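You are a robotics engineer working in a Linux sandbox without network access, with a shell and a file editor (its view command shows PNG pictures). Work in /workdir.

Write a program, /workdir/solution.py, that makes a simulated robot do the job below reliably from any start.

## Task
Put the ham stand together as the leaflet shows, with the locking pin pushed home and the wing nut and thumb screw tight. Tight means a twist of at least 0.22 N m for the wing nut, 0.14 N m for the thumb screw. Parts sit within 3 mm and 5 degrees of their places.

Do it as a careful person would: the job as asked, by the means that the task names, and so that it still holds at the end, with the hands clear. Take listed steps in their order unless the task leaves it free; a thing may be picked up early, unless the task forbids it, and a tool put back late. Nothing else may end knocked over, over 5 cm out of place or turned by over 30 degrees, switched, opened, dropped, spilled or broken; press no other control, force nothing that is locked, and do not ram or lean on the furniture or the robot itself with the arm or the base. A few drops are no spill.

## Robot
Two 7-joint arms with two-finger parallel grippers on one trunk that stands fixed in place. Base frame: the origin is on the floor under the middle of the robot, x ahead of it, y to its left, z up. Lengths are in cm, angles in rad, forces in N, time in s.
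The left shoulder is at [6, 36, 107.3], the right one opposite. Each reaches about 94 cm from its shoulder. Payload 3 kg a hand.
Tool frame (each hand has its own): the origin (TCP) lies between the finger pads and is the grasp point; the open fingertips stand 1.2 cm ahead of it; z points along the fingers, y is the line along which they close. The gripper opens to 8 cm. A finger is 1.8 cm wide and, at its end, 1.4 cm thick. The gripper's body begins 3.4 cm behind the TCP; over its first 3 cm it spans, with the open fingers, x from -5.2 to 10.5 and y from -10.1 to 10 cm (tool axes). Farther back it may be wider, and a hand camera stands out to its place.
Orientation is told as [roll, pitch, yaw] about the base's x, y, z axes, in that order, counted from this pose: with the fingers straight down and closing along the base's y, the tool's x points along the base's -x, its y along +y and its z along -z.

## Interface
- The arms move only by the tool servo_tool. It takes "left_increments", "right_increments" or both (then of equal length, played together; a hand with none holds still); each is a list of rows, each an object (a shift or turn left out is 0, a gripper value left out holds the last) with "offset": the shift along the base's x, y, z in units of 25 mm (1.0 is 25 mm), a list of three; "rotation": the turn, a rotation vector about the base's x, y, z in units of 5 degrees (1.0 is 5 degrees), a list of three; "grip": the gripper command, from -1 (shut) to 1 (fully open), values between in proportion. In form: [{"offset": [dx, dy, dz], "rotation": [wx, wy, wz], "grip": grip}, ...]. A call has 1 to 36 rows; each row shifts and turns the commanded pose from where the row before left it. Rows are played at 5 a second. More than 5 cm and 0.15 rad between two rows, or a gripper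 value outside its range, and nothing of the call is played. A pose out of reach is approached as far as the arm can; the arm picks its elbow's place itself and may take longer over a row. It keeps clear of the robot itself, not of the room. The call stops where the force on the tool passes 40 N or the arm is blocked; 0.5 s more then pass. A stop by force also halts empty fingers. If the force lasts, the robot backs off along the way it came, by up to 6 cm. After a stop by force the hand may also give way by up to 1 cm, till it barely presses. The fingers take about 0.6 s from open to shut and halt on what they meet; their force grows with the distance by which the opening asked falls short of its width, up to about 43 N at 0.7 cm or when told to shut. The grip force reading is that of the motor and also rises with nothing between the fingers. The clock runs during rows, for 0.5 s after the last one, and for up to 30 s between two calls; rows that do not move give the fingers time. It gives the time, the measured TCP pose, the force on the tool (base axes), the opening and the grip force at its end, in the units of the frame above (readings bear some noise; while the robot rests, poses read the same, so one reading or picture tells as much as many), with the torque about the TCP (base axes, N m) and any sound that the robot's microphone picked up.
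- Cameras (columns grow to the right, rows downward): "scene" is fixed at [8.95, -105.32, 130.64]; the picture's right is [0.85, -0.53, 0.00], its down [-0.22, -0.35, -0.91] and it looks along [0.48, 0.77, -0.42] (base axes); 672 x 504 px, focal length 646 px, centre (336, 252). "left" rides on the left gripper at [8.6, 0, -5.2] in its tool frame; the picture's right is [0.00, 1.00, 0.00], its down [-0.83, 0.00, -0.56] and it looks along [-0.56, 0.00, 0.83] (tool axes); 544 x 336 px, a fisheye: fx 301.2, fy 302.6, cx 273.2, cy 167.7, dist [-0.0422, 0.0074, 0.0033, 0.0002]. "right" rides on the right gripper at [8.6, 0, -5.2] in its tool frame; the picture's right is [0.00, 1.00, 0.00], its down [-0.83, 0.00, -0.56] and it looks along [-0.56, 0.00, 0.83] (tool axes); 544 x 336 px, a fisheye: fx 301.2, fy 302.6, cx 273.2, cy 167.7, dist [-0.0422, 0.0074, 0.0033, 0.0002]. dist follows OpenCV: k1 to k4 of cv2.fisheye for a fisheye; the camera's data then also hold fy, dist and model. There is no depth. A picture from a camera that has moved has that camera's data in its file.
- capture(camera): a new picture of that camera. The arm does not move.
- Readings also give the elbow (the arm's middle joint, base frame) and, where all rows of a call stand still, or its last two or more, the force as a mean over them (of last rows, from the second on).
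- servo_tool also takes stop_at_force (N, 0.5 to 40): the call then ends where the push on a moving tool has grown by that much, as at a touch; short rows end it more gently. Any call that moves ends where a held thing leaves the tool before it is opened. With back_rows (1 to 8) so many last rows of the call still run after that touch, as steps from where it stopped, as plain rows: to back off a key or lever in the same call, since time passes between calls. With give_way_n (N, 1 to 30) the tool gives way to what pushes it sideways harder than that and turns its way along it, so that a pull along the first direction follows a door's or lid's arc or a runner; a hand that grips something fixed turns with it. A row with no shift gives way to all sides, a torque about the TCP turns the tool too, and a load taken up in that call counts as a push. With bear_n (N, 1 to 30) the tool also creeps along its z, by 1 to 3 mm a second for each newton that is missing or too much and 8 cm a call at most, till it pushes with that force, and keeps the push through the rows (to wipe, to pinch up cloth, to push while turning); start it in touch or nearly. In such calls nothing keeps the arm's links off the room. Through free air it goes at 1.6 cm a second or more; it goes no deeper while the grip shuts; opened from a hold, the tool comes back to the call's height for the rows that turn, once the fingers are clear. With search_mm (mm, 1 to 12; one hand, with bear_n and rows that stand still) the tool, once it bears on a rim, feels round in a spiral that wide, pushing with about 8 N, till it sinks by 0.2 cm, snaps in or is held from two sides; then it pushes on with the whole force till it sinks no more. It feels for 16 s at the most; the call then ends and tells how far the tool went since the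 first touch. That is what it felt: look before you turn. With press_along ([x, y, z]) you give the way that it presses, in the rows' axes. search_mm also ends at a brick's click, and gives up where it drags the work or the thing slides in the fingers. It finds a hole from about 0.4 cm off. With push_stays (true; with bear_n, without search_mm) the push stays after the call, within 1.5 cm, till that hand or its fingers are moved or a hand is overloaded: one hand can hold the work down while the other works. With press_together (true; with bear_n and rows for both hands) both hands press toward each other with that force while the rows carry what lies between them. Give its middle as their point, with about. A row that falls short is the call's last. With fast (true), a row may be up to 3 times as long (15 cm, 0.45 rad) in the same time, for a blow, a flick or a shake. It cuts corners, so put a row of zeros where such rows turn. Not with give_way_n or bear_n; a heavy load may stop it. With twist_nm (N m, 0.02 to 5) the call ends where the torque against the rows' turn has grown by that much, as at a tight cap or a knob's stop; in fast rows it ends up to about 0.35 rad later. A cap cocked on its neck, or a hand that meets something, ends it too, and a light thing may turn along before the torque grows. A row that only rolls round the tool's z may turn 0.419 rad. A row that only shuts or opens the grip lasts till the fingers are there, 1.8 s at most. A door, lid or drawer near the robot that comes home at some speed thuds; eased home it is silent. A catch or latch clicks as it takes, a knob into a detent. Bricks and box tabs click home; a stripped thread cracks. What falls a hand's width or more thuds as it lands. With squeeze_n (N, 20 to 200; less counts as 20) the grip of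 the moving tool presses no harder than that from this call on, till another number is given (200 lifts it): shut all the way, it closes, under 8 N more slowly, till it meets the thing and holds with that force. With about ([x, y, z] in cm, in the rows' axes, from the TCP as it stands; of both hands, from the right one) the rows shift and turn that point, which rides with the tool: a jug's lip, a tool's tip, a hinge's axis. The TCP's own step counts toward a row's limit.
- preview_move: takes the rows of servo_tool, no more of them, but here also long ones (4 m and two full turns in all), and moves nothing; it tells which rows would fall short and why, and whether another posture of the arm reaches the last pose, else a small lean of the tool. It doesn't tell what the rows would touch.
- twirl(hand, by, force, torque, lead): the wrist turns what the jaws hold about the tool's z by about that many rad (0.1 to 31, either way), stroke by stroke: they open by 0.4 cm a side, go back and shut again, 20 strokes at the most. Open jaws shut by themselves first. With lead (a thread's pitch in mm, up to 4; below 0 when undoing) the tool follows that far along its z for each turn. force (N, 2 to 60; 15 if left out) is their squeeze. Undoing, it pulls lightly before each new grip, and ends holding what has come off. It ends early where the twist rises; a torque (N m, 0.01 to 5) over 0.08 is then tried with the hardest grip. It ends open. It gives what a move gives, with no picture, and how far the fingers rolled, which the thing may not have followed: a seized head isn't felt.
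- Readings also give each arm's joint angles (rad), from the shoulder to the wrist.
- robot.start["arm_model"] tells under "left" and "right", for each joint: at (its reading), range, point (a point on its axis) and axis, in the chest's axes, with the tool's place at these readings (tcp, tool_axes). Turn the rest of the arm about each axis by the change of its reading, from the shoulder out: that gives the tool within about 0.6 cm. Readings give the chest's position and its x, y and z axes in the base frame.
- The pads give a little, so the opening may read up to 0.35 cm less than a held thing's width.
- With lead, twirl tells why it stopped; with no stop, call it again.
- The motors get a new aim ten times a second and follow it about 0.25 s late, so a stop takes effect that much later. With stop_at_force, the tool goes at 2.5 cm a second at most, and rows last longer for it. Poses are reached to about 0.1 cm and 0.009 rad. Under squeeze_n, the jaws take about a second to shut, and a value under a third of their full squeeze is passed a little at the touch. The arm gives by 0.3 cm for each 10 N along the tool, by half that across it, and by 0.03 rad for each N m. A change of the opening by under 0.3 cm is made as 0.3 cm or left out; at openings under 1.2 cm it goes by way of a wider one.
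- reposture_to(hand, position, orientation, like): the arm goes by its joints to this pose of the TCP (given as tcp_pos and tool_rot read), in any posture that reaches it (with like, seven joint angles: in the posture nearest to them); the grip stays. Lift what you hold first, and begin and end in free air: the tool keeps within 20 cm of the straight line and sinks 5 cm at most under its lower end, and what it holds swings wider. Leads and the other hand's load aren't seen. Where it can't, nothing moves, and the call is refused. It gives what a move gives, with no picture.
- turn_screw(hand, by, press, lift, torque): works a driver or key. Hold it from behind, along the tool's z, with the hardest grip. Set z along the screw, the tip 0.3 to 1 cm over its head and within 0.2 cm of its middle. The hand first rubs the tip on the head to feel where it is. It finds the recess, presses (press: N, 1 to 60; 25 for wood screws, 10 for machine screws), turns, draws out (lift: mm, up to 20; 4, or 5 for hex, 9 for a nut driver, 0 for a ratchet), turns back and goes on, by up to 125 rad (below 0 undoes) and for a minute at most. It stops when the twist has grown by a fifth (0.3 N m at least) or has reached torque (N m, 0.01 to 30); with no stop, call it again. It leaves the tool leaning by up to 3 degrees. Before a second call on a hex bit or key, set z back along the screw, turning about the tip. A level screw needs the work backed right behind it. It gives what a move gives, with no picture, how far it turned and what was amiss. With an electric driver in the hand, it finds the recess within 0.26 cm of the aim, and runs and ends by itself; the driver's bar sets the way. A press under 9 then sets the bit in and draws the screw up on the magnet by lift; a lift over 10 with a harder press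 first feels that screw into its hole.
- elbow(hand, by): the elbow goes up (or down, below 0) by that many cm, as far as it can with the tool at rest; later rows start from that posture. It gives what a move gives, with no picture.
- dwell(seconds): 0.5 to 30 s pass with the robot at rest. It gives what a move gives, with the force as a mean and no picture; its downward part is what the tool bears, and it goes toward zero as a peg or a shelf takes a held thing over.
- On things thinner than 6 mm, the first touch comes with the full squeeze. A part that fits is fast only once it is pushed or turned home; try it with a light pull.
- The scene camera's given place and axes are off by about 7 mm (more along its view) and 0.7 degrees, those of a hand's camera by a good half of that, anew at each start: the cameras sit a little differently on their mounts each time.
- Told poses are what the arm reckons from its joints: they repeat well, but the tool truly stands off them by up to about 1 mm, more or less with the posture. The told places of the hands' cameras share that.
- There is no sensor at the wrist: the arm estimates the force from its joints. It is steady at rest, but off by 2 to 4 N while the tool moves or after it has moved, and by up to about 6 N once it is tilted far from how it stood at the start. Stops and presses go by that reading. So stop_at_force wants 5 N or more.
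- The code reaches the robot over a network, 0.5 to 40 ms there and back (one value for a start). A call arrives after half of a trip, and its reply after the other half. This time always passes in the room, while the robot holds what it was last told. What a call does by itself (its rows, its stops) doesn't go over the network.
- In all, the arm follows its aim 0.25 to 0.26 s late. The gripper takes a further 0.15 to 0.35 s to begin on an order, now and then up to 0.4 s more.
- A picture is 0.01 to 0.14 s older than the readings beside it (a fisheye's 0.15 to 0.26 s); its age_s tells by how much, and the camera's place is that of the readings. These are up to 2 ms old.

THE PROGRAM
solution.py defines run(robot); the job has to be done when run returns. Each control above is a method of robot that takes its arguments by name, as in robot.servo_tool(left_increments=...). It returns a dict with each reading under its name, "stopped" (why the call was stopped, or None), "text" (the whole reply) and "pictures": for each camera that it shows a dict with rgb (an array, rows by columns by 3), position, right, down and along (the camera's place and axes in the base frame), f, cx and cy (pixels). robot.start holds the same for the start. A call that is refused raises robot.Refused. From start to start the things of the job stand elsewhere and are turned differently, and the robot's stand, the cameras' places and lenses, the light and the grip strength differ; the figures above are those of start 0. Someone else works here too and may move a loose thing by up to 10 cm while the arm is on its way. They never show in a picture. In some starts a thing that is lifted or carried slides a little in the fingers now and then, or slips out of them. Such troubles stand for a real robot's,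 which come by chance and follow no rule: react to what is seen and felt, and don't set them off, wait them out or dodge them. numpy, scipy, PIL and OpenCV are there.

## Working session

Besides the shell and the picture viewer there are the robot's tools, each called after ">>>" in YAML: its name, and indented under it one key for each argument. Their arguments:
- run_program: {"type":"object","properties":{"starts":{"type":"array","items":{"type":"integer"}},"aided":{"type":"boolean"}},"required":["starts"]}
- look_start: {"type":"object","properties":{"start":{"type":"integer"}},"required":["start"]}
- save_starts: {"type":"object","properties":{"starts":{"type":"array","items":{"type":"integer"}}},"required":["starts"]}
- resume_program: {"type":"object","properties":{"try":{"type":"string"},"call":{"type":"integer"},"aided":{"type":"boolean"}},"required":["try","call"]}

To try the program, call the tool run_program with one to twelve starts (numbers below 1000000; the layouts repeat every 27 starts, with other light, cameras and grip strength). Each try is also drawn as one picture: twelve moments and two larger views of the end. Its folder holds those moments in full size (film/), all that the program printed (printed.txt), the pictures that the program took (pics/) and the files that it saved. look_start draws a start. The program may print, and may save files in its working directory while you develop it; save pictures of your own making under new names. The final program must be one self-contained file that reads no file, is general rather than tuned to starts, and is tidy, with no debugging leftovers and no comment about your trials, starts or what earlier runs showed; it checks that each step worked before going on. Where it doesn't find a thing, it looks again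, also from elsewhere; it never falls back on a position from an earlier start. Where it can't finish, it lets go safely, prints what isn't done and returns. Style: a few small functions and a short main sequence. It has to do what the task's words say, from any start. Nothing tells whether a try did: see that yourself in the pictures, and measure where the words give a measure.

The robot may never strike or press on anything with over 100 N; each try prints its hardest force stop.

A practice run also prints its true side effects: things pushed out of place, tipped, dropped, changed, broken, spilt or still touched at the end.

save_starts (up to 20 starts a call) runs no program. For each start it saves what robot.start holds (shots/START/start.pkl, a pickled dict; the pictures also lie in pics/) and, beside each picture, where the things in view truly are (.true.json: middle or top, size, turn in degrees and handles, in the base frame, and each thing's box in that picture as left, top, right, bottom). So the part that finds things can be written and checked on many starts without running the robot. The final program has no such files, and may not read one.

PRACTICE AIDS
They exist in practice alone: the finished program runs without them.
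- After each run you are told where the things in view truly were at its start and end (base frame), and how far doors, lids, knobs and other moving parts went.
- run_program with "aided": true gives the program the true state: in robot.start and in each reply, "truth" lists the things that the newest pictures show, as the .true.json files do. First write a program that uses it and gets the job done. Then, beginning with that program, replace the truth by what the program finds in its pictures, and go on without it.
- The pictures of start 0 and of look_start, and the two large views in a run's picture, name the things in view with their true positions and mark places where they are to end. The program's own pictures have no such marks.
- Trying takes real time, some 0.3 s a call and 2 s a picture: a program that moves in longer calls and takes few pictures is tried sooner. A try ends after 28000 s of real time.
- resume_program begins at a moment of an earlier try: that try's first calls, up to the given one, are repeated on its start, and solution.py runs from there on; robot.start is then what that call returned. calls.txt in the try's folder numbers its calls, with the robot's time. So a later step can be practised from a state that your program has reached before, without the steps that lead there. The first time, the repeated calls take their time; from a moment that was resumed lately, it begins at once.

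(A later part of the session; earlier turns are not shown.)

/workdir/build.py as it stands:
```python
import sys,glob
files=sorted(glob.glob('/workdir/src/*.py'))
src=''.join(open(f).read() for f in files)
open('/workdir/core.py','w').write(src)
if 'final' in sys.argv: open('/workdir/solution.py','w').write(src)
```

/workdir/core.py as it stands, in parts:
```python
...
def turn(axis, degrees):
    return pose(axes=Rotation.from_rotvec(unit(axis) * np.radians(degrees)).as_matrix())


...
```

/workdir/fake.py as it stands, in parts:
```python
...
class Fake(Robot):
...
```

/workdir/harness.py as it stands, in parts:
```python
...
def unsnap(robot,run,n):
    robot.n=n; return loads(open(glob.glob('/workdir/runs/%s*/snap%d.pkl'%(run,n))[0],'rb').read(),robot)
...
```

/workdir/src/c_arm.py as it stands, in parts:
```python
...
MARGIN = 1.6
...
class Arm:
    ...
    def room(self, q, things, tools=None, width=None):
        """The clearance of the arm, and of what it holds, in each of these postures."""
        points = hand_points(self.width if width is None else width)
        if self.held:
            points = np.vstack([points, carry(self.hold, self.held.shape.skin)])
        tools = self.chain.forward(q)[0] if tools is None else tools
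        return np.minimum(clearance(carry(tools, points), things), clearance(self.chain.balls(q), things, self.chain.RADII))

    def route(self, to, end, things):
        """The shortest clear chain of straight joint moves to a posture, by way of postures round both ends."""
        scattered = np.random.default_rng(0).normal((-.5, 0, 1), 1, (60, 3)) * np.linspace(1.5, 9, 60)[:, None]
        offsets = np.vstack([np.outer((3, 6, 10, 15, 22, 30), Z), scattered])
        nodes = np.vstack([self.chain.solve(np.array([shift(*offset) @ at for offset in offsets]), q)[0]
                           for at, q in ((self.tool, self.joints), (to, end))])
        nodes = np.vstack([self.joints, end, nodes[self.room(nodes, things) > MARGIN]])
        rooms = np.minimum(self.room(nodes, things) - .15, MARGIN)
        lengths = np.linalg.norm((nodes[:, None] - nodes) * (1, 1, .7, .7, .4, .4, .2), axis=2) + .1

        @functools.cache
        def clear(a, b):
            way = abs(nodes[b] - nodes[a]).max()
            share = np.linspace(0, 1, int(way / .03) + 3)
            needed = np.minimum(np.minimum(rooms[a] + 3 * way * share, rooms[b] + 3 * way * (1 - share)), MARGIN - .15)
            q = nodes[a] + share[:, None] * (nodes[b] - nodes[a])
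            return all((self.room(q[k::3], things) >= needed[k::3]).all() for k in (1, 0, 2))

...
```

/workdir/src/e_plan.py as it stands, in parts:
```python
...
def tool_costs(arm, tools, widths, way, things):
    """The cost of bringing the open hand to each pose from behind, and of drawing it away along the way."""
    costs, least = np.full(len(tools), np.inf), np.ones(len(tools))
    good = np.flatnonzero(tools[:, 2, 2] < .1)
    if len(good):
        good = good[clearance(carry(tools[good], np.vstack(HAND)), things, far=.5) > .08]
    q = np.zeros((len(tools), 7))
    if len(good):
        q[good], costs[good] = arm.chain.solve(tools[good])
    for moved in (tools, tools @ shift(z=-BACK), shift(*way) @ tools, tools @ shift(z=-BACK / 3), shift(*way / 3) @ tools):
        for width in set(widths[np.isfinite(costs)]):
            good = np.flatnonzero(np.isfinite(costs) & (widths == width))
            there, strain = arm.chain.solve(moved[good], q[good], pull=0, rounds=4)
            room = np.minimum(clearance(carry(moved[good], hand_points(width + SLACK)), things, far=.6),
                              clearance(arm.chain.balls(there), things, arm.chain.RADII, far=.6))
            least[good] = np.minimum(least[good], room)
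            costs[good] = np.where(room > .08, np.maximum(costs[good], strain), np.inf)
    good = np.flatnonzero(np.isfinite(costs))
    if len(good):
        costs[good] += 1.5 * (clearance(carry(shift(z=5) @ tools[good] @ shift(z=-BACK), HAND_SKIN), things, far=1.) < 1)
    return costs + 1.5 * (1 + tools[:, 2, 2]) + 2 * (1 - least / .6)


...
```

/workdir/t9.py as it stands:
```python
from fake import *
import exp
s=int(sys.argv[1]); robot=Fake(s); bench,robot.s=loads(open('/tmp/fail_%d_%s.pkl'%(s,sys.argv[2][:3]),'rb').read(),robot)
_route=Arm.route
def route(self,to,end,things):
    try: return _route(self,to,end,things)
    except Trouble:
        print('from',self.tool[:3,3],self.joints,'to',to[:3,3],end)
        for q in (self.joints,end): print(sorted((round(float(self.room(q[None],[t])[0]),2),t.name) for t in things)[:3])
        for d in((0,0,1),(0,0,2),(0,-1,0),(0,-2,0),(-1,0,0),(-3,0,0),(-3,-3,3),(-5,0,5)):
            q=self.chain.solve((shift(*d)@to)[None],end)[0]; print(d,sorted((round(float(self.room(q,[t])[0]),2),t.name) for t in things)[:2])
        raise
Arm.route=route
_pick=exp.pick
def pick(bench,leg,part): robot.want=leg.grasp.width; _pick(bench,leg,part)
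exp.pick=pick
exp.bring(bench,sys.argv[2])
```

```bash
cd /workdir; cat >> fake.py <<'E'
def fromsnap(run,n):
    k=int(glob.glob('/workdir/runs/%s*'%run)[0].split('start')[-1]); robot=Fake(k%27); bench=unsnap(robot,run,n)
    for a in bench.arms:
        h=a.side; robot.s.update({h+'_tcp_pos':list(a.tool[:3,3]),h+'_tool_rot':list(Rotation.from_matrix((a.tool@turn(Y,180))[:3,:3]).as_euler('xyz')),h+'_joint angles':list(a.joints),h+'_grip_width':a.width})
    return robot,bench
E
sed -i 's/^s=int(sys.argv\[1\]); robot=Fake(s); bench,robot.s=\(.*\)$/if ":" in sys.argv[1]: robot,bench=fromsnap(sys.argv[1].split(":")[0],int(sys.argv[1].split(":")[1]))\nelse: s=int(sys.argv[1]); robot=Fake(s); bench,robot.s=\1/' t9.py; python t9.py 008:71 'second block' 2>&1 | head -12
```

```text
from [ 39.91  44.92 113.95] [-0.062 -0.677 -0.158  2.516 -0.106  1.292 -0.156] to [81.2 22.5 88.4] [ 0.177  0.906  0.     1.164  0.001  1.071 -2.964]
[(3.0, 'base'), (3.0, 'board'), (3.0, 'collar')]
[(0.86, 'upright'), (1.0, 'second block'), (3.0, 'base')]
(0, 0, 1) [(0.15, 'upright'), (1.45, 'second block')]
(0, 0, 2) [(-0.45, 'upright'), (2.45, 'second block')]
(0, -1, 0) [(0.45, 'second block'), (1.56, 'upright')]
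(0, -2, 0) [(0.45, 'second block'), (2.26, 'upright')]
(-1, 0, 0) [(0.86, 'upright'), (1.0, 'second block')]
(-3, 0, 0) [(0.86, 'upright'), (1.0, 'second block')]
(-3, -3, 3) [(2.55, 'upright'), (3.0, 'base')]
(-5, 0, 5) [(-0.45, 'upright'), (2.9, 'collar')]
Traceback (most recent call last):
```

```bash
cd /workdir; python - <<'E'
s=open('src/c_arm.py').read()
s=s.replace("""        rooms = np.minimum(self.room(nodes, things) - .15, MARGIN)
""","""        rooms = self.room(nodes, things)
        rooms[:2] -= .1 + abs(rooms[:2]) / 2
""").replace("MARGIN - .15)","MARGIN - .1)")
open('src/c_arm.py','w').write(s)
s=open('src/e_plan.py').read()
s=s.replace("costs[good] += 1.5 * (clearance","costs[good] += 3 * (clearance")
open('src/e_plan.py','w').write(s)
E
python build.py; python t9.py 008:71 'second block' 2>&1 | head -12
```

```text
 pick second block left [0.5] [0. 0. 0. 0. 0. 0.]
 held None 2.52 [0.5] [-0.  0.  0.  0.  0. -0.]
 down [0.5] [-0. -0.  0. -0. -0.  0.]
 stood None [ 0.  -0.  -0.1  0.   0.  -0. ] [0. 0. 0.]
 pick second block right [0.5] [0. 0. 0. 0. 0. 0.]
 held None 2.52 [0.5] [ 0.  0.  0. -0.  0.  0.]
 hover [0.5 0.5] [ 0. -0.  0.  0. -0.  0.] [0. 0. 0. 0. 0. 0.]
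 hover [0.5 0.5] [ 0.  0.  0.  0. -0.  0.] [0. 0. 0. 0. 0. 0.]
```

```bash
cd /workdir; ls; wc -l src/*.py *.py; cat solution.py
```

```text
__pycache__
build.py
cam.py
core.py
dev.py
devv.py
exp.py
fake.py
harness.py
lay.py
off0.pkl
off1.pkl
pics
runs
shots
solution.py
src
start0
t1.py
t10.py
t2.py
t3.py
t4.py
t5.py
t6.py
t7.py
t8.py
t9.py
tab.py
v1.py
   170 src/a_geo.py
   121 src/b_parts.py
   213 src/c_arm.py
   116 src/d_see.py
    99 src/e_plan.py
   145 src/f_job.py
     5 build.py
    42 cam.py
   864 core.py
    42 dev.py
    92 devv.py
    33 exp.py
    31 fake.py
    90 harness.py
    22 lay.py
     7 solution.py
    16 t1.py
    11 t10.py
    14 t2.py
    36 t3.py
    14 t4.py
    31 t5.py
    15 t6.py
    15 t7.py
    19 t8.py
    18 t9.py
    17 tab.py
     7 v1.py
  2305 total
import sys; sys.path.insert(0,'/workdir')
from exp import *
@main
def run(robot):
    bench=unsnap(robot,'008',71); CUR['bench']=bench
    for n in ('second block','spike','dish','upright'): simple(bench,n)
    arm,goal=bring(bench,'pin'); snap(robot,bench,'pin hover')
```

```bash
cd /workdir; cat src/a_geo.py src/b_parts.py
```

```text
"""Puts the ham stand together as its leaflet shows.  Lengths in cm; a pose is a 4 x 4 matrix."""
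import collections
import functools
import itertools

import cv2
import numpy as np
from scipy.sparse.csgraph import dijkstra
from scipy.spatial import ConvexHull
from scipy.spatial.transform import Rotation

X, Y, Z = np.eye(3)


# ---------------------------------------------------------------- poses

def pose(at=(0, 0, 0), axes=None):
    out = np.eye(4)
    out[:3, 3] = at
    if axes is not None:
        out[:3, :3] = axes
    return out


def shift(x=0., y=0., z=0.):
    return pose((x, y, z))


def turn(axis, degrees):
    return pose(axes=Rotation.from_rotvec(unit(axis) * np.radians(degrees)).as_matrix())


def unit(v):
    return v / (np.linalg.norm(v, axis=-1, keepdims=True) + 1e-12)


def inv(p):
    return np.linalg.inv(p)


def carry(p, points):
    """Points given in the frame of a pose, or of each of many poses, in the outer frame."""
    at = p[..., :3, 3]
    return np.asarray(points) @ np.swapaxes(p[..., :3, :3], -1, -2) + (at if p.ndim == 2 else at[..., None, :])


def nudge(p, step):
    """The pose shifted by step[:3] and turned about its own origin by the rotation vector step[3:]."""
    return pose(p[:3, 3] + step[:3], Rotation.from_rotvec(step[3:]).as_matrix() @ p[:3, :3])


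def gap(a, b):
    """The step that nudges pose a into pose b."""
    return np.r_[b[:3, 3] - a[:3, 3], Rotation.from_matrix(b[:3, :3] @ a[:3, :3].T).as_rotvec()]


def apart(a, b):
    """Distance in cm and angle in degrees between two poses."""
    step = gap(a, b)
    return np.linalg.norm(step[:3]), np.degrees(np.linalg.norm(step[3:]))


def heading(p):
    return np.degrees(np.arctan2(p[1, 0], p[0, 0]))


# ---------------------------------------------------------------- shapes

def box(x0, x1, y0, y1, z0, z1):
    return np.array(list(itertools.product((x0, x1), (y0, y1), (z0, z1))), float)


def lathe(*profile, at=np.eye(4), n=24):
    """A round body about z from (radius, height) pairs."""
    a = (np.arange(n) + .5) * 2 * np.pi / n
    return carry(at, np.vstack([np.c_[r * np.cos(a), r * np.sin(a), np.full(n, h)] for r, h in profile]))


def prism(axis, lo, hi, *outline):
    """An outline in the other two axes, drawn out along one axis."""
    return np.array([np.insert(np.array(p, float), axis, w) for p in outline for w in (lo, hi)])


def skin(corners, step):
    """Points spread over the surface of a convex body."""
    hull = ConvexHull(corners)
    points = [hull.points[hull.vertices]]
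    for triangle in hull.points[hull.simplices]:
        n = int(np.ptp(triangle, axis=0).max() / step * 2) + 1
        points.append(np.array([(i, j, n - i - j) for i in range(n + 1) for j in range(n + 1 - i)]) @ triangle / n)
    points = np.vstack(points)
    return points[np.unique(np.floor(points / step), axis=0, return_index=True)[1]]


class Convex:
    def __init__(self, points):
        self.hull = ConvexHull(points)
        self.planes = self.hull.equations[np.unique(self.hull.equations.round(4) + 0., axis=0, return_index=True)[1]]

    def depth(self, points):
        """How far points lie outside (above 0) or inside."""
        return (points @ self.planes[:, :3].T + self.planes[:, 3]).max(-1)

    def span(self, points, rays):
        """Where rays enter and leave."""
        out = points @ self.planes[:, :3].T + self.planes[:, 3]
        rate = rays @ self.planes[:, :3].T + 1e-9
        t = -out / rate
        return np.where(rate < 0, t, 0).max(1).clip(0), np.where(rate > 0, t, 1e9).min(1)

    def edges(self, step):
        """Rows of place, direction, the normals of both faces and the length that the row stands for."""
        hull = self.hull
        for face, (corners, others) in enumerate(zip(hull.simplices, hull.neighbors)):
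            for k, other in enumerate(others):
                m, n = hull.equations[[face, other], :3]
                if face < other and m @ n < .9995:
                    a, b = hull.points[np.delete(corners, k)]
                    count = max(1, round(np.linalg.norm(b - a) / step))
                    for t in (np.arange(count) + .5) / count:
                        yield np.r_[a + t * (b - a), unit(b - a), m, n, np.linalg.norm(b - a) / count]


class Solid:
    """Convex bodies less convex hollows."""

    def __init__(self, bodies, hollows=()):
        self.bodies, self.hollows = [Convex(b) for b in bodies], [Convex(h) for h in hollows]
        self.corners = np.vstack(bodies)
        self.low, self.high = self.corners.min(0), self.corners.max(0)
        self.middle = (self.low + self.high) / 2
        self.radius = np.linalg.norm(self.corners - self.middle, axis=1).max()

    def depth(self, points):
        depth = np.min([b.depth(points) for b in self.bodies], 0)
        return np.max([depth] + [-h.depth(points) for h in self.hollows], 0)

    def hides(self, points, eye):
        rays = unit(eye - points)
        start = points + .04 * rays
        hollows = [h.span(start, rays) for h in self.hollows]
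        hidden = np.zeros(len(points), bool)
        for body in self.bodies:
            enter, leave = body.span(start, rays)
            for lo, hi in hollows * 2:
                enter = np.where((lo <= enter + .01) & (hi > enter), hi, enter)
            hidden |= (leave > enter + .02) & (enter < np.linalg.norm(eye - points, axis=1))
        return hidden


class Shape(Solid):
    """A solid with the edges that a camera can see of it."""

    def __init__(self, bodies, hollows=(), step=.3):
        super().__init__(bodies, hollows)
        rows = np.array([row for c in self.bodies + self.hollows for row in c.edges(step)])
        at, way, m = rows[:, :3], rows[:, 3:6], rows[:, 6:9]
        ring = [at + .015 * (np.cos(a) * m + np.sin(a) * np.cross(way, m)) for a in np.arange(.05, 6.3, np.pi / 18)]
        filled = np.mean([self.depth(p) < 0 for p in ring], 0)
        sharp = abs(filled - .5) > .07
        keep = (filled > .02) & (filled < .98) & (sharp | ((m * rows[:, 9:12]).sum(1) > .85))
        self.rows, self.sharp = rows[keep], sharp[keep]

    def outline(self, eye):
        """The edge rows seen from a place in the shape's own frame."""
        toward = eye - self.rows[:, :3]
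        rim = ((toward * self.rows[:, 6:9]).sum(1) > 0) != ((toward * self.rows[:, 9:12]).sum(1) > 0)
        rows = self.rows[self.sharp | rim]
        return rows[~self.hides(rows[:, :3], eye)]



# ---------------------------------------------------------------- the hand

HAND = [np.vstack([box(-1.9, 1.9, -10.2, 10.2, -3.5, -3.4), box(-3.1, 3.1, -10.2, 10.2, -10, -7.5)]),
        box(-5.4, -3, -1.5, 1.5, -8.6, -4.8), box(7.3, 11, -1.5, 1.5, -8.4, -4.7),
        prism(1, -1.2, 1.2, (3, -10.3), (3, -8.3), (8, -6.3), (8, -8.3))]
FINGER = [box(-.9, .9, 0, 1.4, -.45, 1.25), prism(0, -1, 1, (.3, -.45), (1.4, -.45), (2.6, -2.2), (2.6, -3.4), (.8, -3.4))]
HAND_SKIN = np.vstack([skin(body, 1.2) for body in HAND])
FINGER_SKIN = np.vstack([skin(body, .5) for body in FINGER])


def fingers(width):
    return [turn(Z, side) @ shift(y=width / 2) for side in (0, 180)]


def hand_points(width):
    return np.vstack([HAND_SKIN] + [carry(finger, FINGER_SKIN) for finger in fingers(width)])


# ---------------------------------------------------------------- the parts

ROUND = 12
SLACK = .8


class Kind(Shape):
    """A part that goes home along its own -z by a stroke and looks alike after one of so many folds about z.

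    A pinch is where the jaws can take it: a point, the line of closing, the width there and a cost.
    """

    def __init__(self, bodies, hollows=(), fold=1, stroke=0., pinches=(), step=.2):
        super().__init__(bodies, hollows, step)
        self.fold, self.stroke = fold, stroke
        self.turns = np.array([turn(Z, 360 * k / fold) for k in range(fold)])
        self.skin = np.vstack([skin(body, .8) for body in bodies])
        inside = np.mgrid[tuple(slice(lo + .05, hi, .15) for lo, hi in zip(self.low, self.high))].reshape(3, -1).T
        self.centre = (self.turns[:, :3, :3] @ inside[self.depth(inside) < 0].mean(0)).mean(0)
        self.grasps = [grasp for pinch in pinches for grasp in self.grasps_at(*pinch)]
        self.rests = list(self.resting_poses())

    def grasps_at(self, at, across, width, cost):
        """Tool poses all round a pinch at which the hand stays clear of the rest of the part."""
        points = hand_points(width + SLACK)
        for side, angle, lead in itertools.product((1, -1), range(0, 360, 15), (.4, .7, .95)):
            ahead = turn(across, angle)[:3, :3] @ -Z
            tool = pose(at - lead * ahead, np.c_[np.cross(side * across, ahead), side * across, ahead])
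            if (self.fold % 2 or side > 0) and self.depth(carry(tool, points)).min() > .1:
                yield Grasp(tool, width, cost + 2 * lead ** 2)

    def resting_poses(self):
        """The different ways in which the part can lie on a level top."""
        hull, seen = Convex(self.corners), []
        for plane in hull.planes:
            down, height = plane[:3], -plane[3] - plane[:3] @ self.centre
            likes = self.turns[:, :3, :3] @ down if self.fold < ROUND else [unit(np.r_[0, -np.hypot(*down[:2]), down[2]])]
            if hull.depth(self.centre + height * down) < 1e-3 and all(np.max(likes @ other) < .97 for other in seen):
                seen.append(likes[0])
                lying = pose(axes=Rotation.align_vectors([-Z], [likes[0]])[0].as_matrix())
                yield shift(z=height) @ lying @ shift(*-self.centre)


Grasp = collections.namedtuple('Grasp', 'tool width cost')
RING = shift(3.03, 0, 3.75) @ turn(Y, 90)
WING = np.array([(.7, .3), (1.58, .51), (1.97, 1.41), (1.87, 2.26), (1.3, 2.26), (.7, 1.17)])


def tray(x, y, r, z):
    """A flat rectangle with rounded corners."""
    return np.vstack([lathe((r, z), at=shift(a * (x - r), b * (y - r)), n=16) for a in (1, -1) for b in (1, -1)])


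BLOCK = Kind([prism(0, -3, 3, (-1.3, 0), (1.3, 0), (1.3, 1.06), (-.53, 4.5), (-1.3, 4.5)), box(-2.45, 2.45, -.7, .7, -1.7, 0)],
             stroke=1.7, pinches=[((0, -.7, 3.7), X, 6, .3), ((0, -.5, 3), X, 6, 0), ((0, -.2, 1.8), X, 6, 0), ((0, 0, .9), Y, 2.6, .5)])
SPIKE = Kind([lathe((.53, 0), (.53, 1.62)), lathe((1.2, 1.62), (1.2, 2.8), (.49, 3.13)), lathe((.49, 3.13), (.17, 4.6))],
             fold=ROUND, stroke=1.7, pinches=[((0, 0, 2.55), Y, 2.4, 0)], step=.15)
DISH = Kind([np.vstack([tray(5.5, 3.5, .8, z) for z in (0, 2)])], [np.vstack([tray(5.38, 3.38, .7, z) for z in (.12, 2)])],
            fold=2, stroke=.4, pinches=[((0, 0, 1.3), Y, 7, 0), ((3, 0, 1.3), Y, 7, .5), ((-3, 0, 1.3), Y, 7, .5)], step=.3)
UPRIGHT = Kind([box(-2.5, 2.5, -1.5, 1.5, 0, 20), prism(1, -1.5, 1.5, (2.5, 14.1), (7.2, 18.7), (7.2, 20), (2.5, 20)),
                lathe((.39, 20), (.39, 22.1), at=shift(-.6)), lathe((.22, 20), (.22, 21), at=shift(2))],
               [lathe((.5, -1.5), (.5, 1.5), at=shift(z=4.15) @ turn(X, 90))], stroke=6, step=.3,
               pinches=[((x, 0, z), Y, 3, 0) for x, z in ((1, 18.8), (-1, 18.8), (4, 18.8), (-1, 15), (-1, 11))]
               + [((0, 0, z), X, 5, 0) for z in (12.5, 9.5)] + [((0, 0, z), X, 5, 1) for z in (6, 2.5)])
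PIN = Kind([lathe((.23, 0), (.44, .47), (.44, 5.44)), lathe((.83, 5.44), (.98, 6.15), (.98, 9.25), (.62, 9.7))],
           fold=ROUND, stroke=5.5, pinches=[((0, 0, 6.9), Y, 1.96, 0)])
COLLAR = Kind([box(-4.75, 4.75, -1.5, 1.5, 0, .46), lathe((3.32, -1.1), (3.32, 1.1), at=RING, n=48), lathe((.96, 6.85), (.96, 7.9), at=shift(3.03))],
              [lathe((.45, 0), (.45, .46), at=shift(-2.95)), lathe((.35, 0), (.35, .46), at=shift(-.35)),
               lathe((3, -1.1), (3, 1.1), at=RING, n=48), lathe((.42, 6.3), (.42, 7.9), at=shift(3.03))],
              stroke=2.1, pinches=[((3.03, 0, 6.7), X, 2.2, 0), ((3.03, 3.1, 3.75), X, 2.2, .5), ((3.03, -3.1, 3.75), X, 2.2, .5)])
WASHER = Kind([lathe((1.23, 0), (1.23, .4))], [lathe((.44, 0), (.44, .4))],
              fold=ROUND, stroke=1.7, pinches=[((0, 0, .5), Y, 2.46, 0)], step=.15)
NUT = Kind([lathe((.92, 0), (.72, 1.23))] + [prism(1, -.2, .2, *WING * (side, 1)) for side in (1, -1)], [lathe((.46, 0), (.46, 1.23))],
           fold=2, stroke=1.3, pinches=[((0, 0, 1.6), X, 3.94, 0), ((0, 0, 1.35), X, 3.94, .1)], step=.12)
SCREW = Kind([lathe((.4, 0), (.4, 2.37)), lathe((.74, 2.37), (.74, 2.8)), lathe((1.47, 2.8), (1.47, 4.1), (1.39, 4.2))],
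             fold=ROUND, stroke=2.4, pinches=[((0, 0, 3.55), Y, 2.9, 0)], step=.15)

BASE = Shape([box(-20, 20, -7.5, 7.5, 0, 2.78), box(-17.2, -9.8, -3.13, 3.13, 2.78, 7)],
             [box(-16.1, -10.9, -1.55, 1.55, 1, 7), box(-5.65, 5.65, -3.7, 3.7, 2.48, 2.78),
              lathe((.5, -3.13), (.5, 3.13), at=shift(-13.5, 0, 5.15) @ turn(X, 90)), lathe((.6, .8), (.6, 2.78), at=shift(12.5))]
             + [box(9.97, 15.03, y - .75, y + .75, 1.2, 2.78) for y in (-4.7, 4.7)], step=.5)
BOARD = Shape([box(-17.5, 17.5, -12.5, 12.5, 0, 1.4), box(-16.1, -8.7, 5.85, 11.15, 1.4, 3.4),
               box(13.35, 15.65, 1.85, 4.15, 1.4, 2.2), box(13.35, 15.65, -4.65, -2.35, 1.4, 2.6),
               box(9.7, 10.45, -9.85, -6.15, 1.4, 2.2), box(11.15, 11.9, -9.85, -6.15, 1.4, 2.2),
               box(3.55, 6.45, -9.95, -9.15, 1.4, 3.2), box(4.35, 5.65, -3.25, -2.35, 1.4, 3.2)],
              [box(-14.98, -9.82, 6.92, 10.08, 1.4, 3.4)]
              + [box(x - 2.53, x + 2.53, 9.15, 10.65, .5, 1.4) for x in (4.5, 12.5)], step=.5)

# Name: kind, the part that takes it, and its place in that part's frame; in the leaflet's order.
LEAFLET = {
    'first block': (BLOCK, 'base', shift(12.5, -4.7, 2.9)),
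    'second block': (BLOCK, 'base', shift(12.5, 4.7, 2.9) @ turn(Z, 180)),
    'spike': (SPIKE, 'base', shift(12.5, 0, 1.16)),
    'dish': (DISH, 'base', shift(0, 0, 2.48)),
    'upright': (UPRIGHT, 'base', shift(-13.5, 0, 1)),
    'pin': (PIN, 'base', shift(-13.5, 2.31, 5.15) @ turn(X, 90)),
    'collar': (COLLAR, 'upright', shift(2.35, 0, 20)),
    'washer': (WASHER, 'upright', shift(-.6, 0, 20.46)),
    'wing nut': (NUT, 'upright', shift(-.6, 0, 20.86)),
    'thumb screw': (SCREW, 'collar', shift(3.03, 0, 5.53)),
}
```

```bash
cd /workdir; cat src/c_arm.py src/d_see.py
```

```text
# ---------------------------------------------------------------- the arms

MARGIN = 1.6


class Trouble(Exception):
    """A step did not work."""


class Thing:
    """A shape and where it is."""

    def __init__(self, name, shape, at):
        self.name, self.shape, self.pose = name, shape, at

    @property
    def middle(self):
        return carry(self.pose, self.shape.middle)


def clearance(points, things, radii=0., far=3.):
    """For each set of points, or of balls, how far it stays from the things; no more than far is told."""
    flat, radii = points.reshape(-1, 3), np.broadcast_to(radii, points.shape[:-1]).ravel()
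    least, low, high = np.full(len(flat), far), points.min(-2), points.max(-2)
    reach = far + radii.max()
    for thing in things:
        corners = carry(thing.pose, thing.shape.corners)
        lo, hi = corners.min(0) - reach, corners.max(0) + reach
        near = np.flatnonzero(np.repeat(((high > lo) & (low < hi)).all(-1), points.shape[-2]))
        near = near[((flat[near] > lo) & (flat[near] < hi)).all(1)]
        if len(near):
            least[near] = np.minimum(least[near], thing.shape.depth(carry(inv(thing.pose), flat[near])) - radii[near])
    return least.reshape(points.shape[:-1]).min(-1)


class Chain:
    """The kinematics of one arm, for many postures at once."""
    RADII = np.array([6.5, 5.5, 5.5, 6.5, 6.2, 6.5, 6.8, 6.8, 8.5])

    def __init__(self, start, side):
        model, chest = start['arm_model'][side], pose(start['chest position'], np.transpose(start['chest axes']))
        self.at, (self.low, self.high) = np.array(model['at']), np.transpose(model['range'])
        self.points, self.axes = carry(chest, model['point']), unit(np.array(model['axis']) @ chest[:3, :3].T)
        self.tool, self.mirror = read_pose(start, side), np.sign(self.axes[0, 2])
        self.low, self.high = self.low + (.2, .1, 1.5, .55, .9, .9, .12), self.high - (.2, .1, 1.5, .15, .9, .15, .12)

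    def forward(self, q):
        """The tool's poses, and a point and the axis of each joint."""
        frame, points, axes = np.tile(np.eye(4), (len(q), 1, 1)), [], []
        for point, axis, angle in zip(self.points, self.axes, (q - self.at).T[..., None, None]):
            points.append(carry(frame, point[None])[:, 0])
            axes.append(frame[:, :3, :3] @ axis)
            spin = np.zeros((4, 4))
            spin[:3] = np.c_[np.cross(np.eye(3), axis), np.cross(point, axis)]
            frame = frame @ (np.eye(4) + np.sin(angle) * spin + (1 - np.cos(angle)) * (spin @ spin))
        return frame @ self.tool, np.stack(points, 1), np.stack(axes, 1)

    def seed(self, tools):
        """Elbow-up postures that point the arm at the tools and roll the hand like them."""
        way = tools[:, :3, 3] - 20 * tools[:, :3, 2] - self.points[0]
        q = np.tile([0, .4, 0, 1.7, 0, 1.5, 0], (len(tools), 1))
        q[:, 0] = np.arctan2(way[:, 1], way[:, 0]) * self.mirror
        now, _, axes = self.forward(q)
        spin = tools[:, :3, :3] @ np.swapaxes(now[:, :3, :3], 1, 2)
        sine = (axes[:, 6] * np.cross(np.swapaxes(now[:, :3, :3], 1, 2), np.swapaxes(tools[:, :3, :3], 1, 2)).sum(1)).sum(1)
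        cosine = np.trace(spin, axis1=1, axis2=2) - (now[:, :3, 2] * tools[:, :3, 2]).sum(1)
        middle = (self.low[6] + self.high[6]) / 2
        q[:, 6] = (np.arctan2(sine, cosine) - middle + np.pi) % (2 * np.pi) + middle - np.pi
        return q

    def solve(self, tools, q=None, pull=.1, rounds=16):
        """Postures that come nearest to the tool poses, and the strain in each: infinite where it falls short."""
        q = self.seed(tools) if q is None else np.array(np.broadcast_to(q, (len(tools), 7)))
        for left in range(rounds, -1, -1):
            now, points, axes = self.forward(q)
            miss = np.c_[(tools - now)[:, :3, 3] / 30, np.cross(now[:, :3, :3], tools[:, :3, :3], axis=1).sum(2) / 2]
            if left:
                rates = np.concatenate([np.cross(axes, now[:, None, :3, 3] - points) / 30, axes], 2)
                ease = -pull * (left > 4) * q * (0, 0, 1, 0, .5, 0, 0)
                wanted = miss - (ease[:, None] @ rates)[:, 0]
                rates = rates * np.where((q <= self.low) | (q >= self.high), .1 if left % 4 else 1, 1)[..., None]
                step = ease + (rates @ np.linalg.solve(np.swapaxes(rates, 1, 2) @ rates + .003 * np.eye(6), wanted[..., None]))[..., 0]
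                q = (q + step / np.maximum(1, abs(step).max(1, keepdims=True) / .4)).clip(self.low, self.high)
        room = np.minimum(q - self.low, self.high - q)
        strain = ((1 - room / .4).clip(0) ** 2).sum(1) + .3 * (q[:, 2] ** 2 + q[:, 4] ** 2)
        facing = (now[:, :3, :3] * tools[:, :3, :3]).sum((1, 2)) > 2
        return q, np.where((np.linalg.norm(miss, axis=1) < .003) & facing, strain, np.inf)

    def balls(self, q):
        """Where the balls lie that enclose the wrist and the forearm."""
        tool, points, axes = self.forward(q)
        forearm = [points[:, 5] + self.mirror * (inward * axes[:, 5] - back * axes[:, 4])
                   for back, inward in ((0, 0), (0, 7.5), (9, 6.5), (19, 2), (28, 0))]
        return np.stack([tool[:, :3, 3] - back * tool[:, :3, 2] for back in (14, 19, 25)] + forearm + [points[:, 3]], 1)


def read_pose(reply, side):
    return pose(reply[side + '_tcp_pos'], Rotation.from_euler('xyz', reply[side + '_tool_rot']).as_matrix()) @ turn(Y, 180)


class Arm:
    """One arm: its latest readings, what it holds, and its moves."""

    def __init__(self, robot, side):
        self.robot, self.side, self.chain = robot, side, Chain(robot.start, side)
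        self.held = self.hold = None
        self.note(robot.start)
        lens = robot.start['pictures'][side]
        self.mount = inv(self.tool) @ pose(lens['position'], Rotation.from_matrix(np.c_[lens['right'], lens['down'], lens['along']]).as_matrix())

    def note(self, reply):
        side = self.side
        self.tool, self.joints = read_pose(reply, side), np.array(reply[side + '_joint angles'])
        self.width, self.force = reply[side + '_grip_width'], np.array(reply[side + '_contact_force'])
        if self.held:
            self.held.pose = self.tool @ self.hold
        return reply

    def play(self, rows, **options):
        return self.note(self.robot.servo_tool(**{self.side + '_increments': rows}, **options))

    def follow(self, poses, **options):
        """Takes the tool through poses that lie a row apart.  Tells why it was stopped, if it was."""
        for first in range(0, len(poses), 36):
            piece = list(poses[first:first + 36])
            steps = [gap(a, b) for a, b in zip([self.tool if first == 0 else poses[first - 1]] + piece, piece)]
            stopped = self.play([dict(offset=list(s[:3] / 2.5), rotation=list(np.degrees(s[3:]) / 5)) for s in steps], **options)['stopped']
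            if stopped:
                return stopped

    def move(self, to, step=2., **options):
        """A straight move."""
        return self.follow(between([self.tool, to], step), **options)

    def grip(self, width, **options):
        self.play([dict(grip=float(np.clip(width / 4 - 1, -1, 1))), {}], **options)

    def body(self):
        """This arm as a thing in the other one's way."""
        balls = carry(inv(self.tool), self.chain.balls(self.joints[None])[0])
        cube = lathe((.5, -1), (1.05, -.45), (1.05, .45), (.5, 1), n=8)
        bodies = HAND + [carry(finger, body) for finger in fingers(self.width) for body in FINGER]
        return Thing(self.side + ' arm', Solid(bodies + [at + r * cube for at, r in zip(balls, self.chain.RADII)]), self.tool)

    def room(self, q, things, tools=None, width=None):
        """The clearance of the arm, and of what it holds, in each of these postures."""
        points = hand_points(self.width if width is None else width)
        if self.held:
            points = np.vstack([points, carry(self.hold, self.held.shape.skin)])
        tools = self.chain.forward(q)[0] if tools is None else tools
        return np.minimum(clearance(carry(tools, points), things), clearance(self.chain.balls(q), things, self.chain.RADII))

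    def route(self, to, end, things):
        """The shortest clear chain of straight joint moves to a posture, by way of postures round both ends."""
        scattered = np.random.default_rng(0).normal((-.5, 0, 1), 1, (60, 3)) * np.linspace(1.5, 9, 60)[:, None]
        offsets = np.vstack([np.outer((3, 6, 10, 15, 22, 30), Z), scattered])
        nodes = np.vstack([self.chain.solve(np.array([shift(*offset) @ at for offset in offsets]), q)[0]
                           for at, q in ((self.tool, self.joints), (to, end))])
        nodes = np.vstack([self.joints, end, nodes[self.room(nodes, things) > MARGIN]])
        rooms = self.room(nodes, things)
        rooms[:2] -= .1 + abs(rooms[:2]) / 2
        lengths = np.linalg.norm((nodes[:, None] - nodes) * (1, 1, .7, .7, .4, .4, .2), axis=2) + .1

        @functools.cache
        def clear(a, b):
            way = abs(nodes[b] - nodes[a]).max()
            share = np.linspace(0, 1, int(way / .03) + 3)
            needed = np.minimum(np.minimum(rooms[a] + 3 * way * share, rooms[b] + 3 * way * (1 - share)), MARGIN - .1)
            q = nodes[a] + share[:, None] * (nodes[b] - nodes[a])
            return all((self.room(q[k::3], things) >= needed[k::3]).all() for k in (1, 0, 2))

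        for _ in range(600):
            before, path = dijkstra(lengths, indices=0, return_predecessors=True)[1], [1]
            if before[1] < 0:
                break
            while path[0]:
                path.insert(0, before[path[0]])
            edges = sorted(zip(path, path[1:]), key=lambda edge: rooms[list(edge)].min())
            blocked = next((edge for edge in edges if not clear(*edge)), None)
            if not blocked:
                return nodes[path]
            lengths[blocked] = 0
        raise Trouble('the %s arm finds no free way' % self.side)

    def travel(self, to, things):
        """Goes to a pose round whatever is in the way."""
        for _ in range(3):
            (end,), (strain,) = self.chain.solve(to[None])
            if np.isinf(strain):
                raise Trouble('the %s arm cannot reach' % self.side)
            corners, poses = self.route(to, end, things), [self.tool]
            for a, b in zip(corners, corners[1:]):
                tools = self.chain.forward(np.linspace(a, b, 30))[0]
                errors = np.linspace(gap(tools[0], poses[-1]), gap(tools[-1], to) * (b == end).all(), 30)
                poses += between([nudge(*pair) for pair in zip(tools, errors)], 3.)
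                poses.append(poses[-1])
            stopped = self.follow(poses[1:])
            if stopped:
                raise Trouble(stopped)
            distance, angle = apart(self.tool, to)
            if distance < .4 and angle < 2:
                return
        raise Trouble('the %s arm falls short' % self.side)


def between(poses, step):
    """Poses along a path that lie evenly, at most step cm and 7 degrees apart; the first is left out."""
    steps = np.array([gap(a, b) for a, b in zip(poses, poses[1:])])
    along = np.r_[0, np.cumsum(np.maximum(np.linalg.norm(steps[:, :3], axis=1) / step, np.linalg.norm(steps[:, 3:], axis=1) / .12) + 1e-6)]
    places = np.interp(np.linspace(0, along[-1], int(along[-1]) + 2)[1:], along, np.arange(len(poses)))
    return [nudge(poses[k], steps[k] * (place - k)) for place in places for k in [min(int(place), len(steps) - 1)]]


# ---------------------------------------------------------------- seeing

FINGER_SOLID = Solid(FINGER)


class View:
    """A picture from a hand's camera, taken at rest."""

    def __init__(self, arm):
        arm.note(arm.robot.dwell(seconds=.5))
        self.lens = arm.robot.capture(camera=arm.side)['pictures'][arm.side]
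        self.arm, self.tool, self.error = arm, arm.tool, np.zeros(6)
        self.blinds = [Thing('finger', FINGER_SOLID, arm.tool @ finger) for finger in fingers(arm.width)]
        self.image = cv2.GaussianBlur(255 * (self.lens['rgb'].astype(np.float32) / 255) ** 1.5, (0, 0), .7)
        self.size = np.array(self.image.shape[1::-1])

    @property
    def camera(self):
        return nudge(self.tool @ self.arm.mount, self.error)

    def pixels(self, points):
        lens, camera = self.lens, self.camera
        q = (points - camera[:3, 3]) @ camera[:3, :3]
        r = np.hypot(q[..., 0], q[..., 1]) + 1e-9
        angle = np.arctan2(r, q[..., 2])
        bent = angle * np.polyval([*lens['dist'][::-1], 1], np.minimum(angle, 1.3) ** 2) / r
        return q[..., :2] * bent[..., None] * (lens['f'], lens['fy']) + (lens['cx'], lens['cy'])

    def colours(self, pixels):
        pixels = pixels.astype(np.float32)
        return cv2.remap(self.image, pixels[..., 0], pixels[..., 1], cv2.INTER_LINEAR, borderMode=cv2.BORDER_REPLICATE)

    def sees(self, points, others):
        """Which of the points are in the picture and not hidden."""
        eye, pixels = self.camera[:3, 3], self.pixels(points)
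        seen = ((pixels > 4) & (pixels < self.size - 5)).all(1)
        for other in list(others) + self.blinds:
            rays, to = unit(points - eye), other.middle - eye
            near = np.flatnonzero(seen & (np.linalg.norm(np.cross(rays, to), axis=1) < other.shape.radius))
            if len(near):
                back = inv(other.pose)
                seen[near] = ~other.shape.hides(carry(back, points[near]), carry(back, eye))
        return seen

    def outline(self, thing, others):
        """The visible points of a thing's edges, their pixels, the edges' normals there and their lengths."""
        rows = thing.shape.outline(carry(inv(thing.pose), self.camera[:3, 3]))
        rows = rows[self.sees(carry(thing.pose, rows[:, :3]), [other for other in others if other is not thing])]
        points = carry(thing.pose, rows[:, :3])
        pixels = self.pixels(points)
        along = (self.pixels(points + .01 * rows[:, 3:6] @ thing.pose[:3, :3].T) - pixels) * 100
        return points, pixels, unit(along)[:, ::-1] * (1, -1), np.linalg.norm(along, axis=1) * rows[:, 12]

    def offsets(self, pixels, normals, reach):
        """How far along each normal the picture has its edge, and how clear that is, from 0 to 1."""
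        steps = np.arange(-reach - 1, reach + 1.01, .5)
        lines = pixels[:, None] + steps[:, None] * normals[:, None]
        profile = np.mean([self.colours(lines + k * normals[:, None, ::-1] * (1, -1)) for k in (-1, 0, 1)], 0)
        slope = np.linalg.norm(profile[:, 2:] - profile[:, :-2], axis=2) / (2 * np.sqrt(profile.mean((1, 2)) + 8))[:, None]
        peak = (slope[:, 1:-1] >= slope[:, :-2]) & (slope[:, 1:-1] > slope[:, 2:])
        merit = peak * np.sqrt(slope[:, 1:-1]) * np.exp(-(steps[2:-2] / reach) ** 2)
        row, best = np.arange(len(pixels)), merit.argmax(1)
        a, b, c = (slope[row, best + k] for k in range(3))
        offset = steps[best + 2] + (.25 * (a - c) / np.minimum(a - 2 * b + c, -1e-6)).clip(-.5, .5)
        return offset, (merit[row, best] > 0) * (b > .12) * b / (b + .4)


def spread(shifts, turns, frame=np.eye(4)):
    """How far a pose may be off: cm along the axes of a frame and degrees about them."""
    return np.kron(np.eye(2), frame[:3, :3]) * np.r_[np.broadcast_to(shifts, 3), np.radians(np.broadcast_to(turns, 3))]


def fit(loose, views, others, reaches=(5, 3, 2, 1.5), calibrate=False):
    """Moves things, given with their spreads, until their edges lie on those in the pictures.

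    The cameras' mounts are fitted too if asked.  Tells for each thing how well it agrees, from 0 to 1.
    """
    arms = list(dict.fromkeys(view.arm for view in views)) if calibrate else []
    spreads = dict(loose) | {view: spread(.04, .05) for view in views[len(views) == 1:]} | {arm: spread(.5, .6) for arm in arms}
    columns = {key: slice(6 * k, 6 * k + 6) for k, key in enumerate(spreads)}
    x = np.zeros(6 * len(spreads))
    for reach in reaches:
        parts = []
        for view, (k, thing) in itertools.product(views, enumerate(loose)):
            points, pixels, normals, lengths = view.outline(thing, others)
            if len(points):
                pull = np.stack([((view.pixels(points + .01 * e) - pixels) * normals).sum(1) * 100 for e in np.eye(3)], 1)
                rates = np.zeros((len(points), len(x)))
                about_eye = -np.c_[pull, np.cross(points - view.camera[:3, 3], pull)]
                for key, rate in ((thing, np.c_[pull, np.cross(points - thing.middle, pull)]), (view, about_eye),
                                  (view.arm, about_eye @ np.kron(np.eye(2), view.tool[:3, :3]))):
                    if key in spreads:
                        rates[:, columns[key]] = rate @ spreads[key]
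                parts.append((rates, *view.offsets(pixels, normals, reach), np.minimum(lengths / 4, 1), np.full(len(points), k)))
        if not parts:
            return np.zeros(len(loose))
        rates, offsets, clear, lengths, owners = map(np.concatenate, zip(*parts))
        step = np.zeros(len(x))
        for _ in range(6):
            weights = clear * lengths / (1 + ((offsets - rates @ step) / (reach / 3)) ** 2) ** 2
            step = np.linalg.solve(rates.T @ (rates * weights[:, None]) + np.eye(len(x)), rates.T @ (weights * offsets) - x)
        x += step
        for key in spreads:
            change = spreads[key] @ step[columns[key]]
            if key in loose:
                key.pose = nudge(key.pose @ shift(*key.shape.middle), change) @ shift(*-key.shape.middle)
            elif key in arms:
                key.mount = nudge(key.mount, change)
            else:
                key.error = key.error + change
    for view in views:
        view.error = np.zeros(6)
    hits = clear * lengths * np.exp(-(offsets - rates @ step) ** 2)
    return np.bincount(owners, hits, len(loose)) / (np.bincount(owners, lengths, len(loose)) + 5)
```

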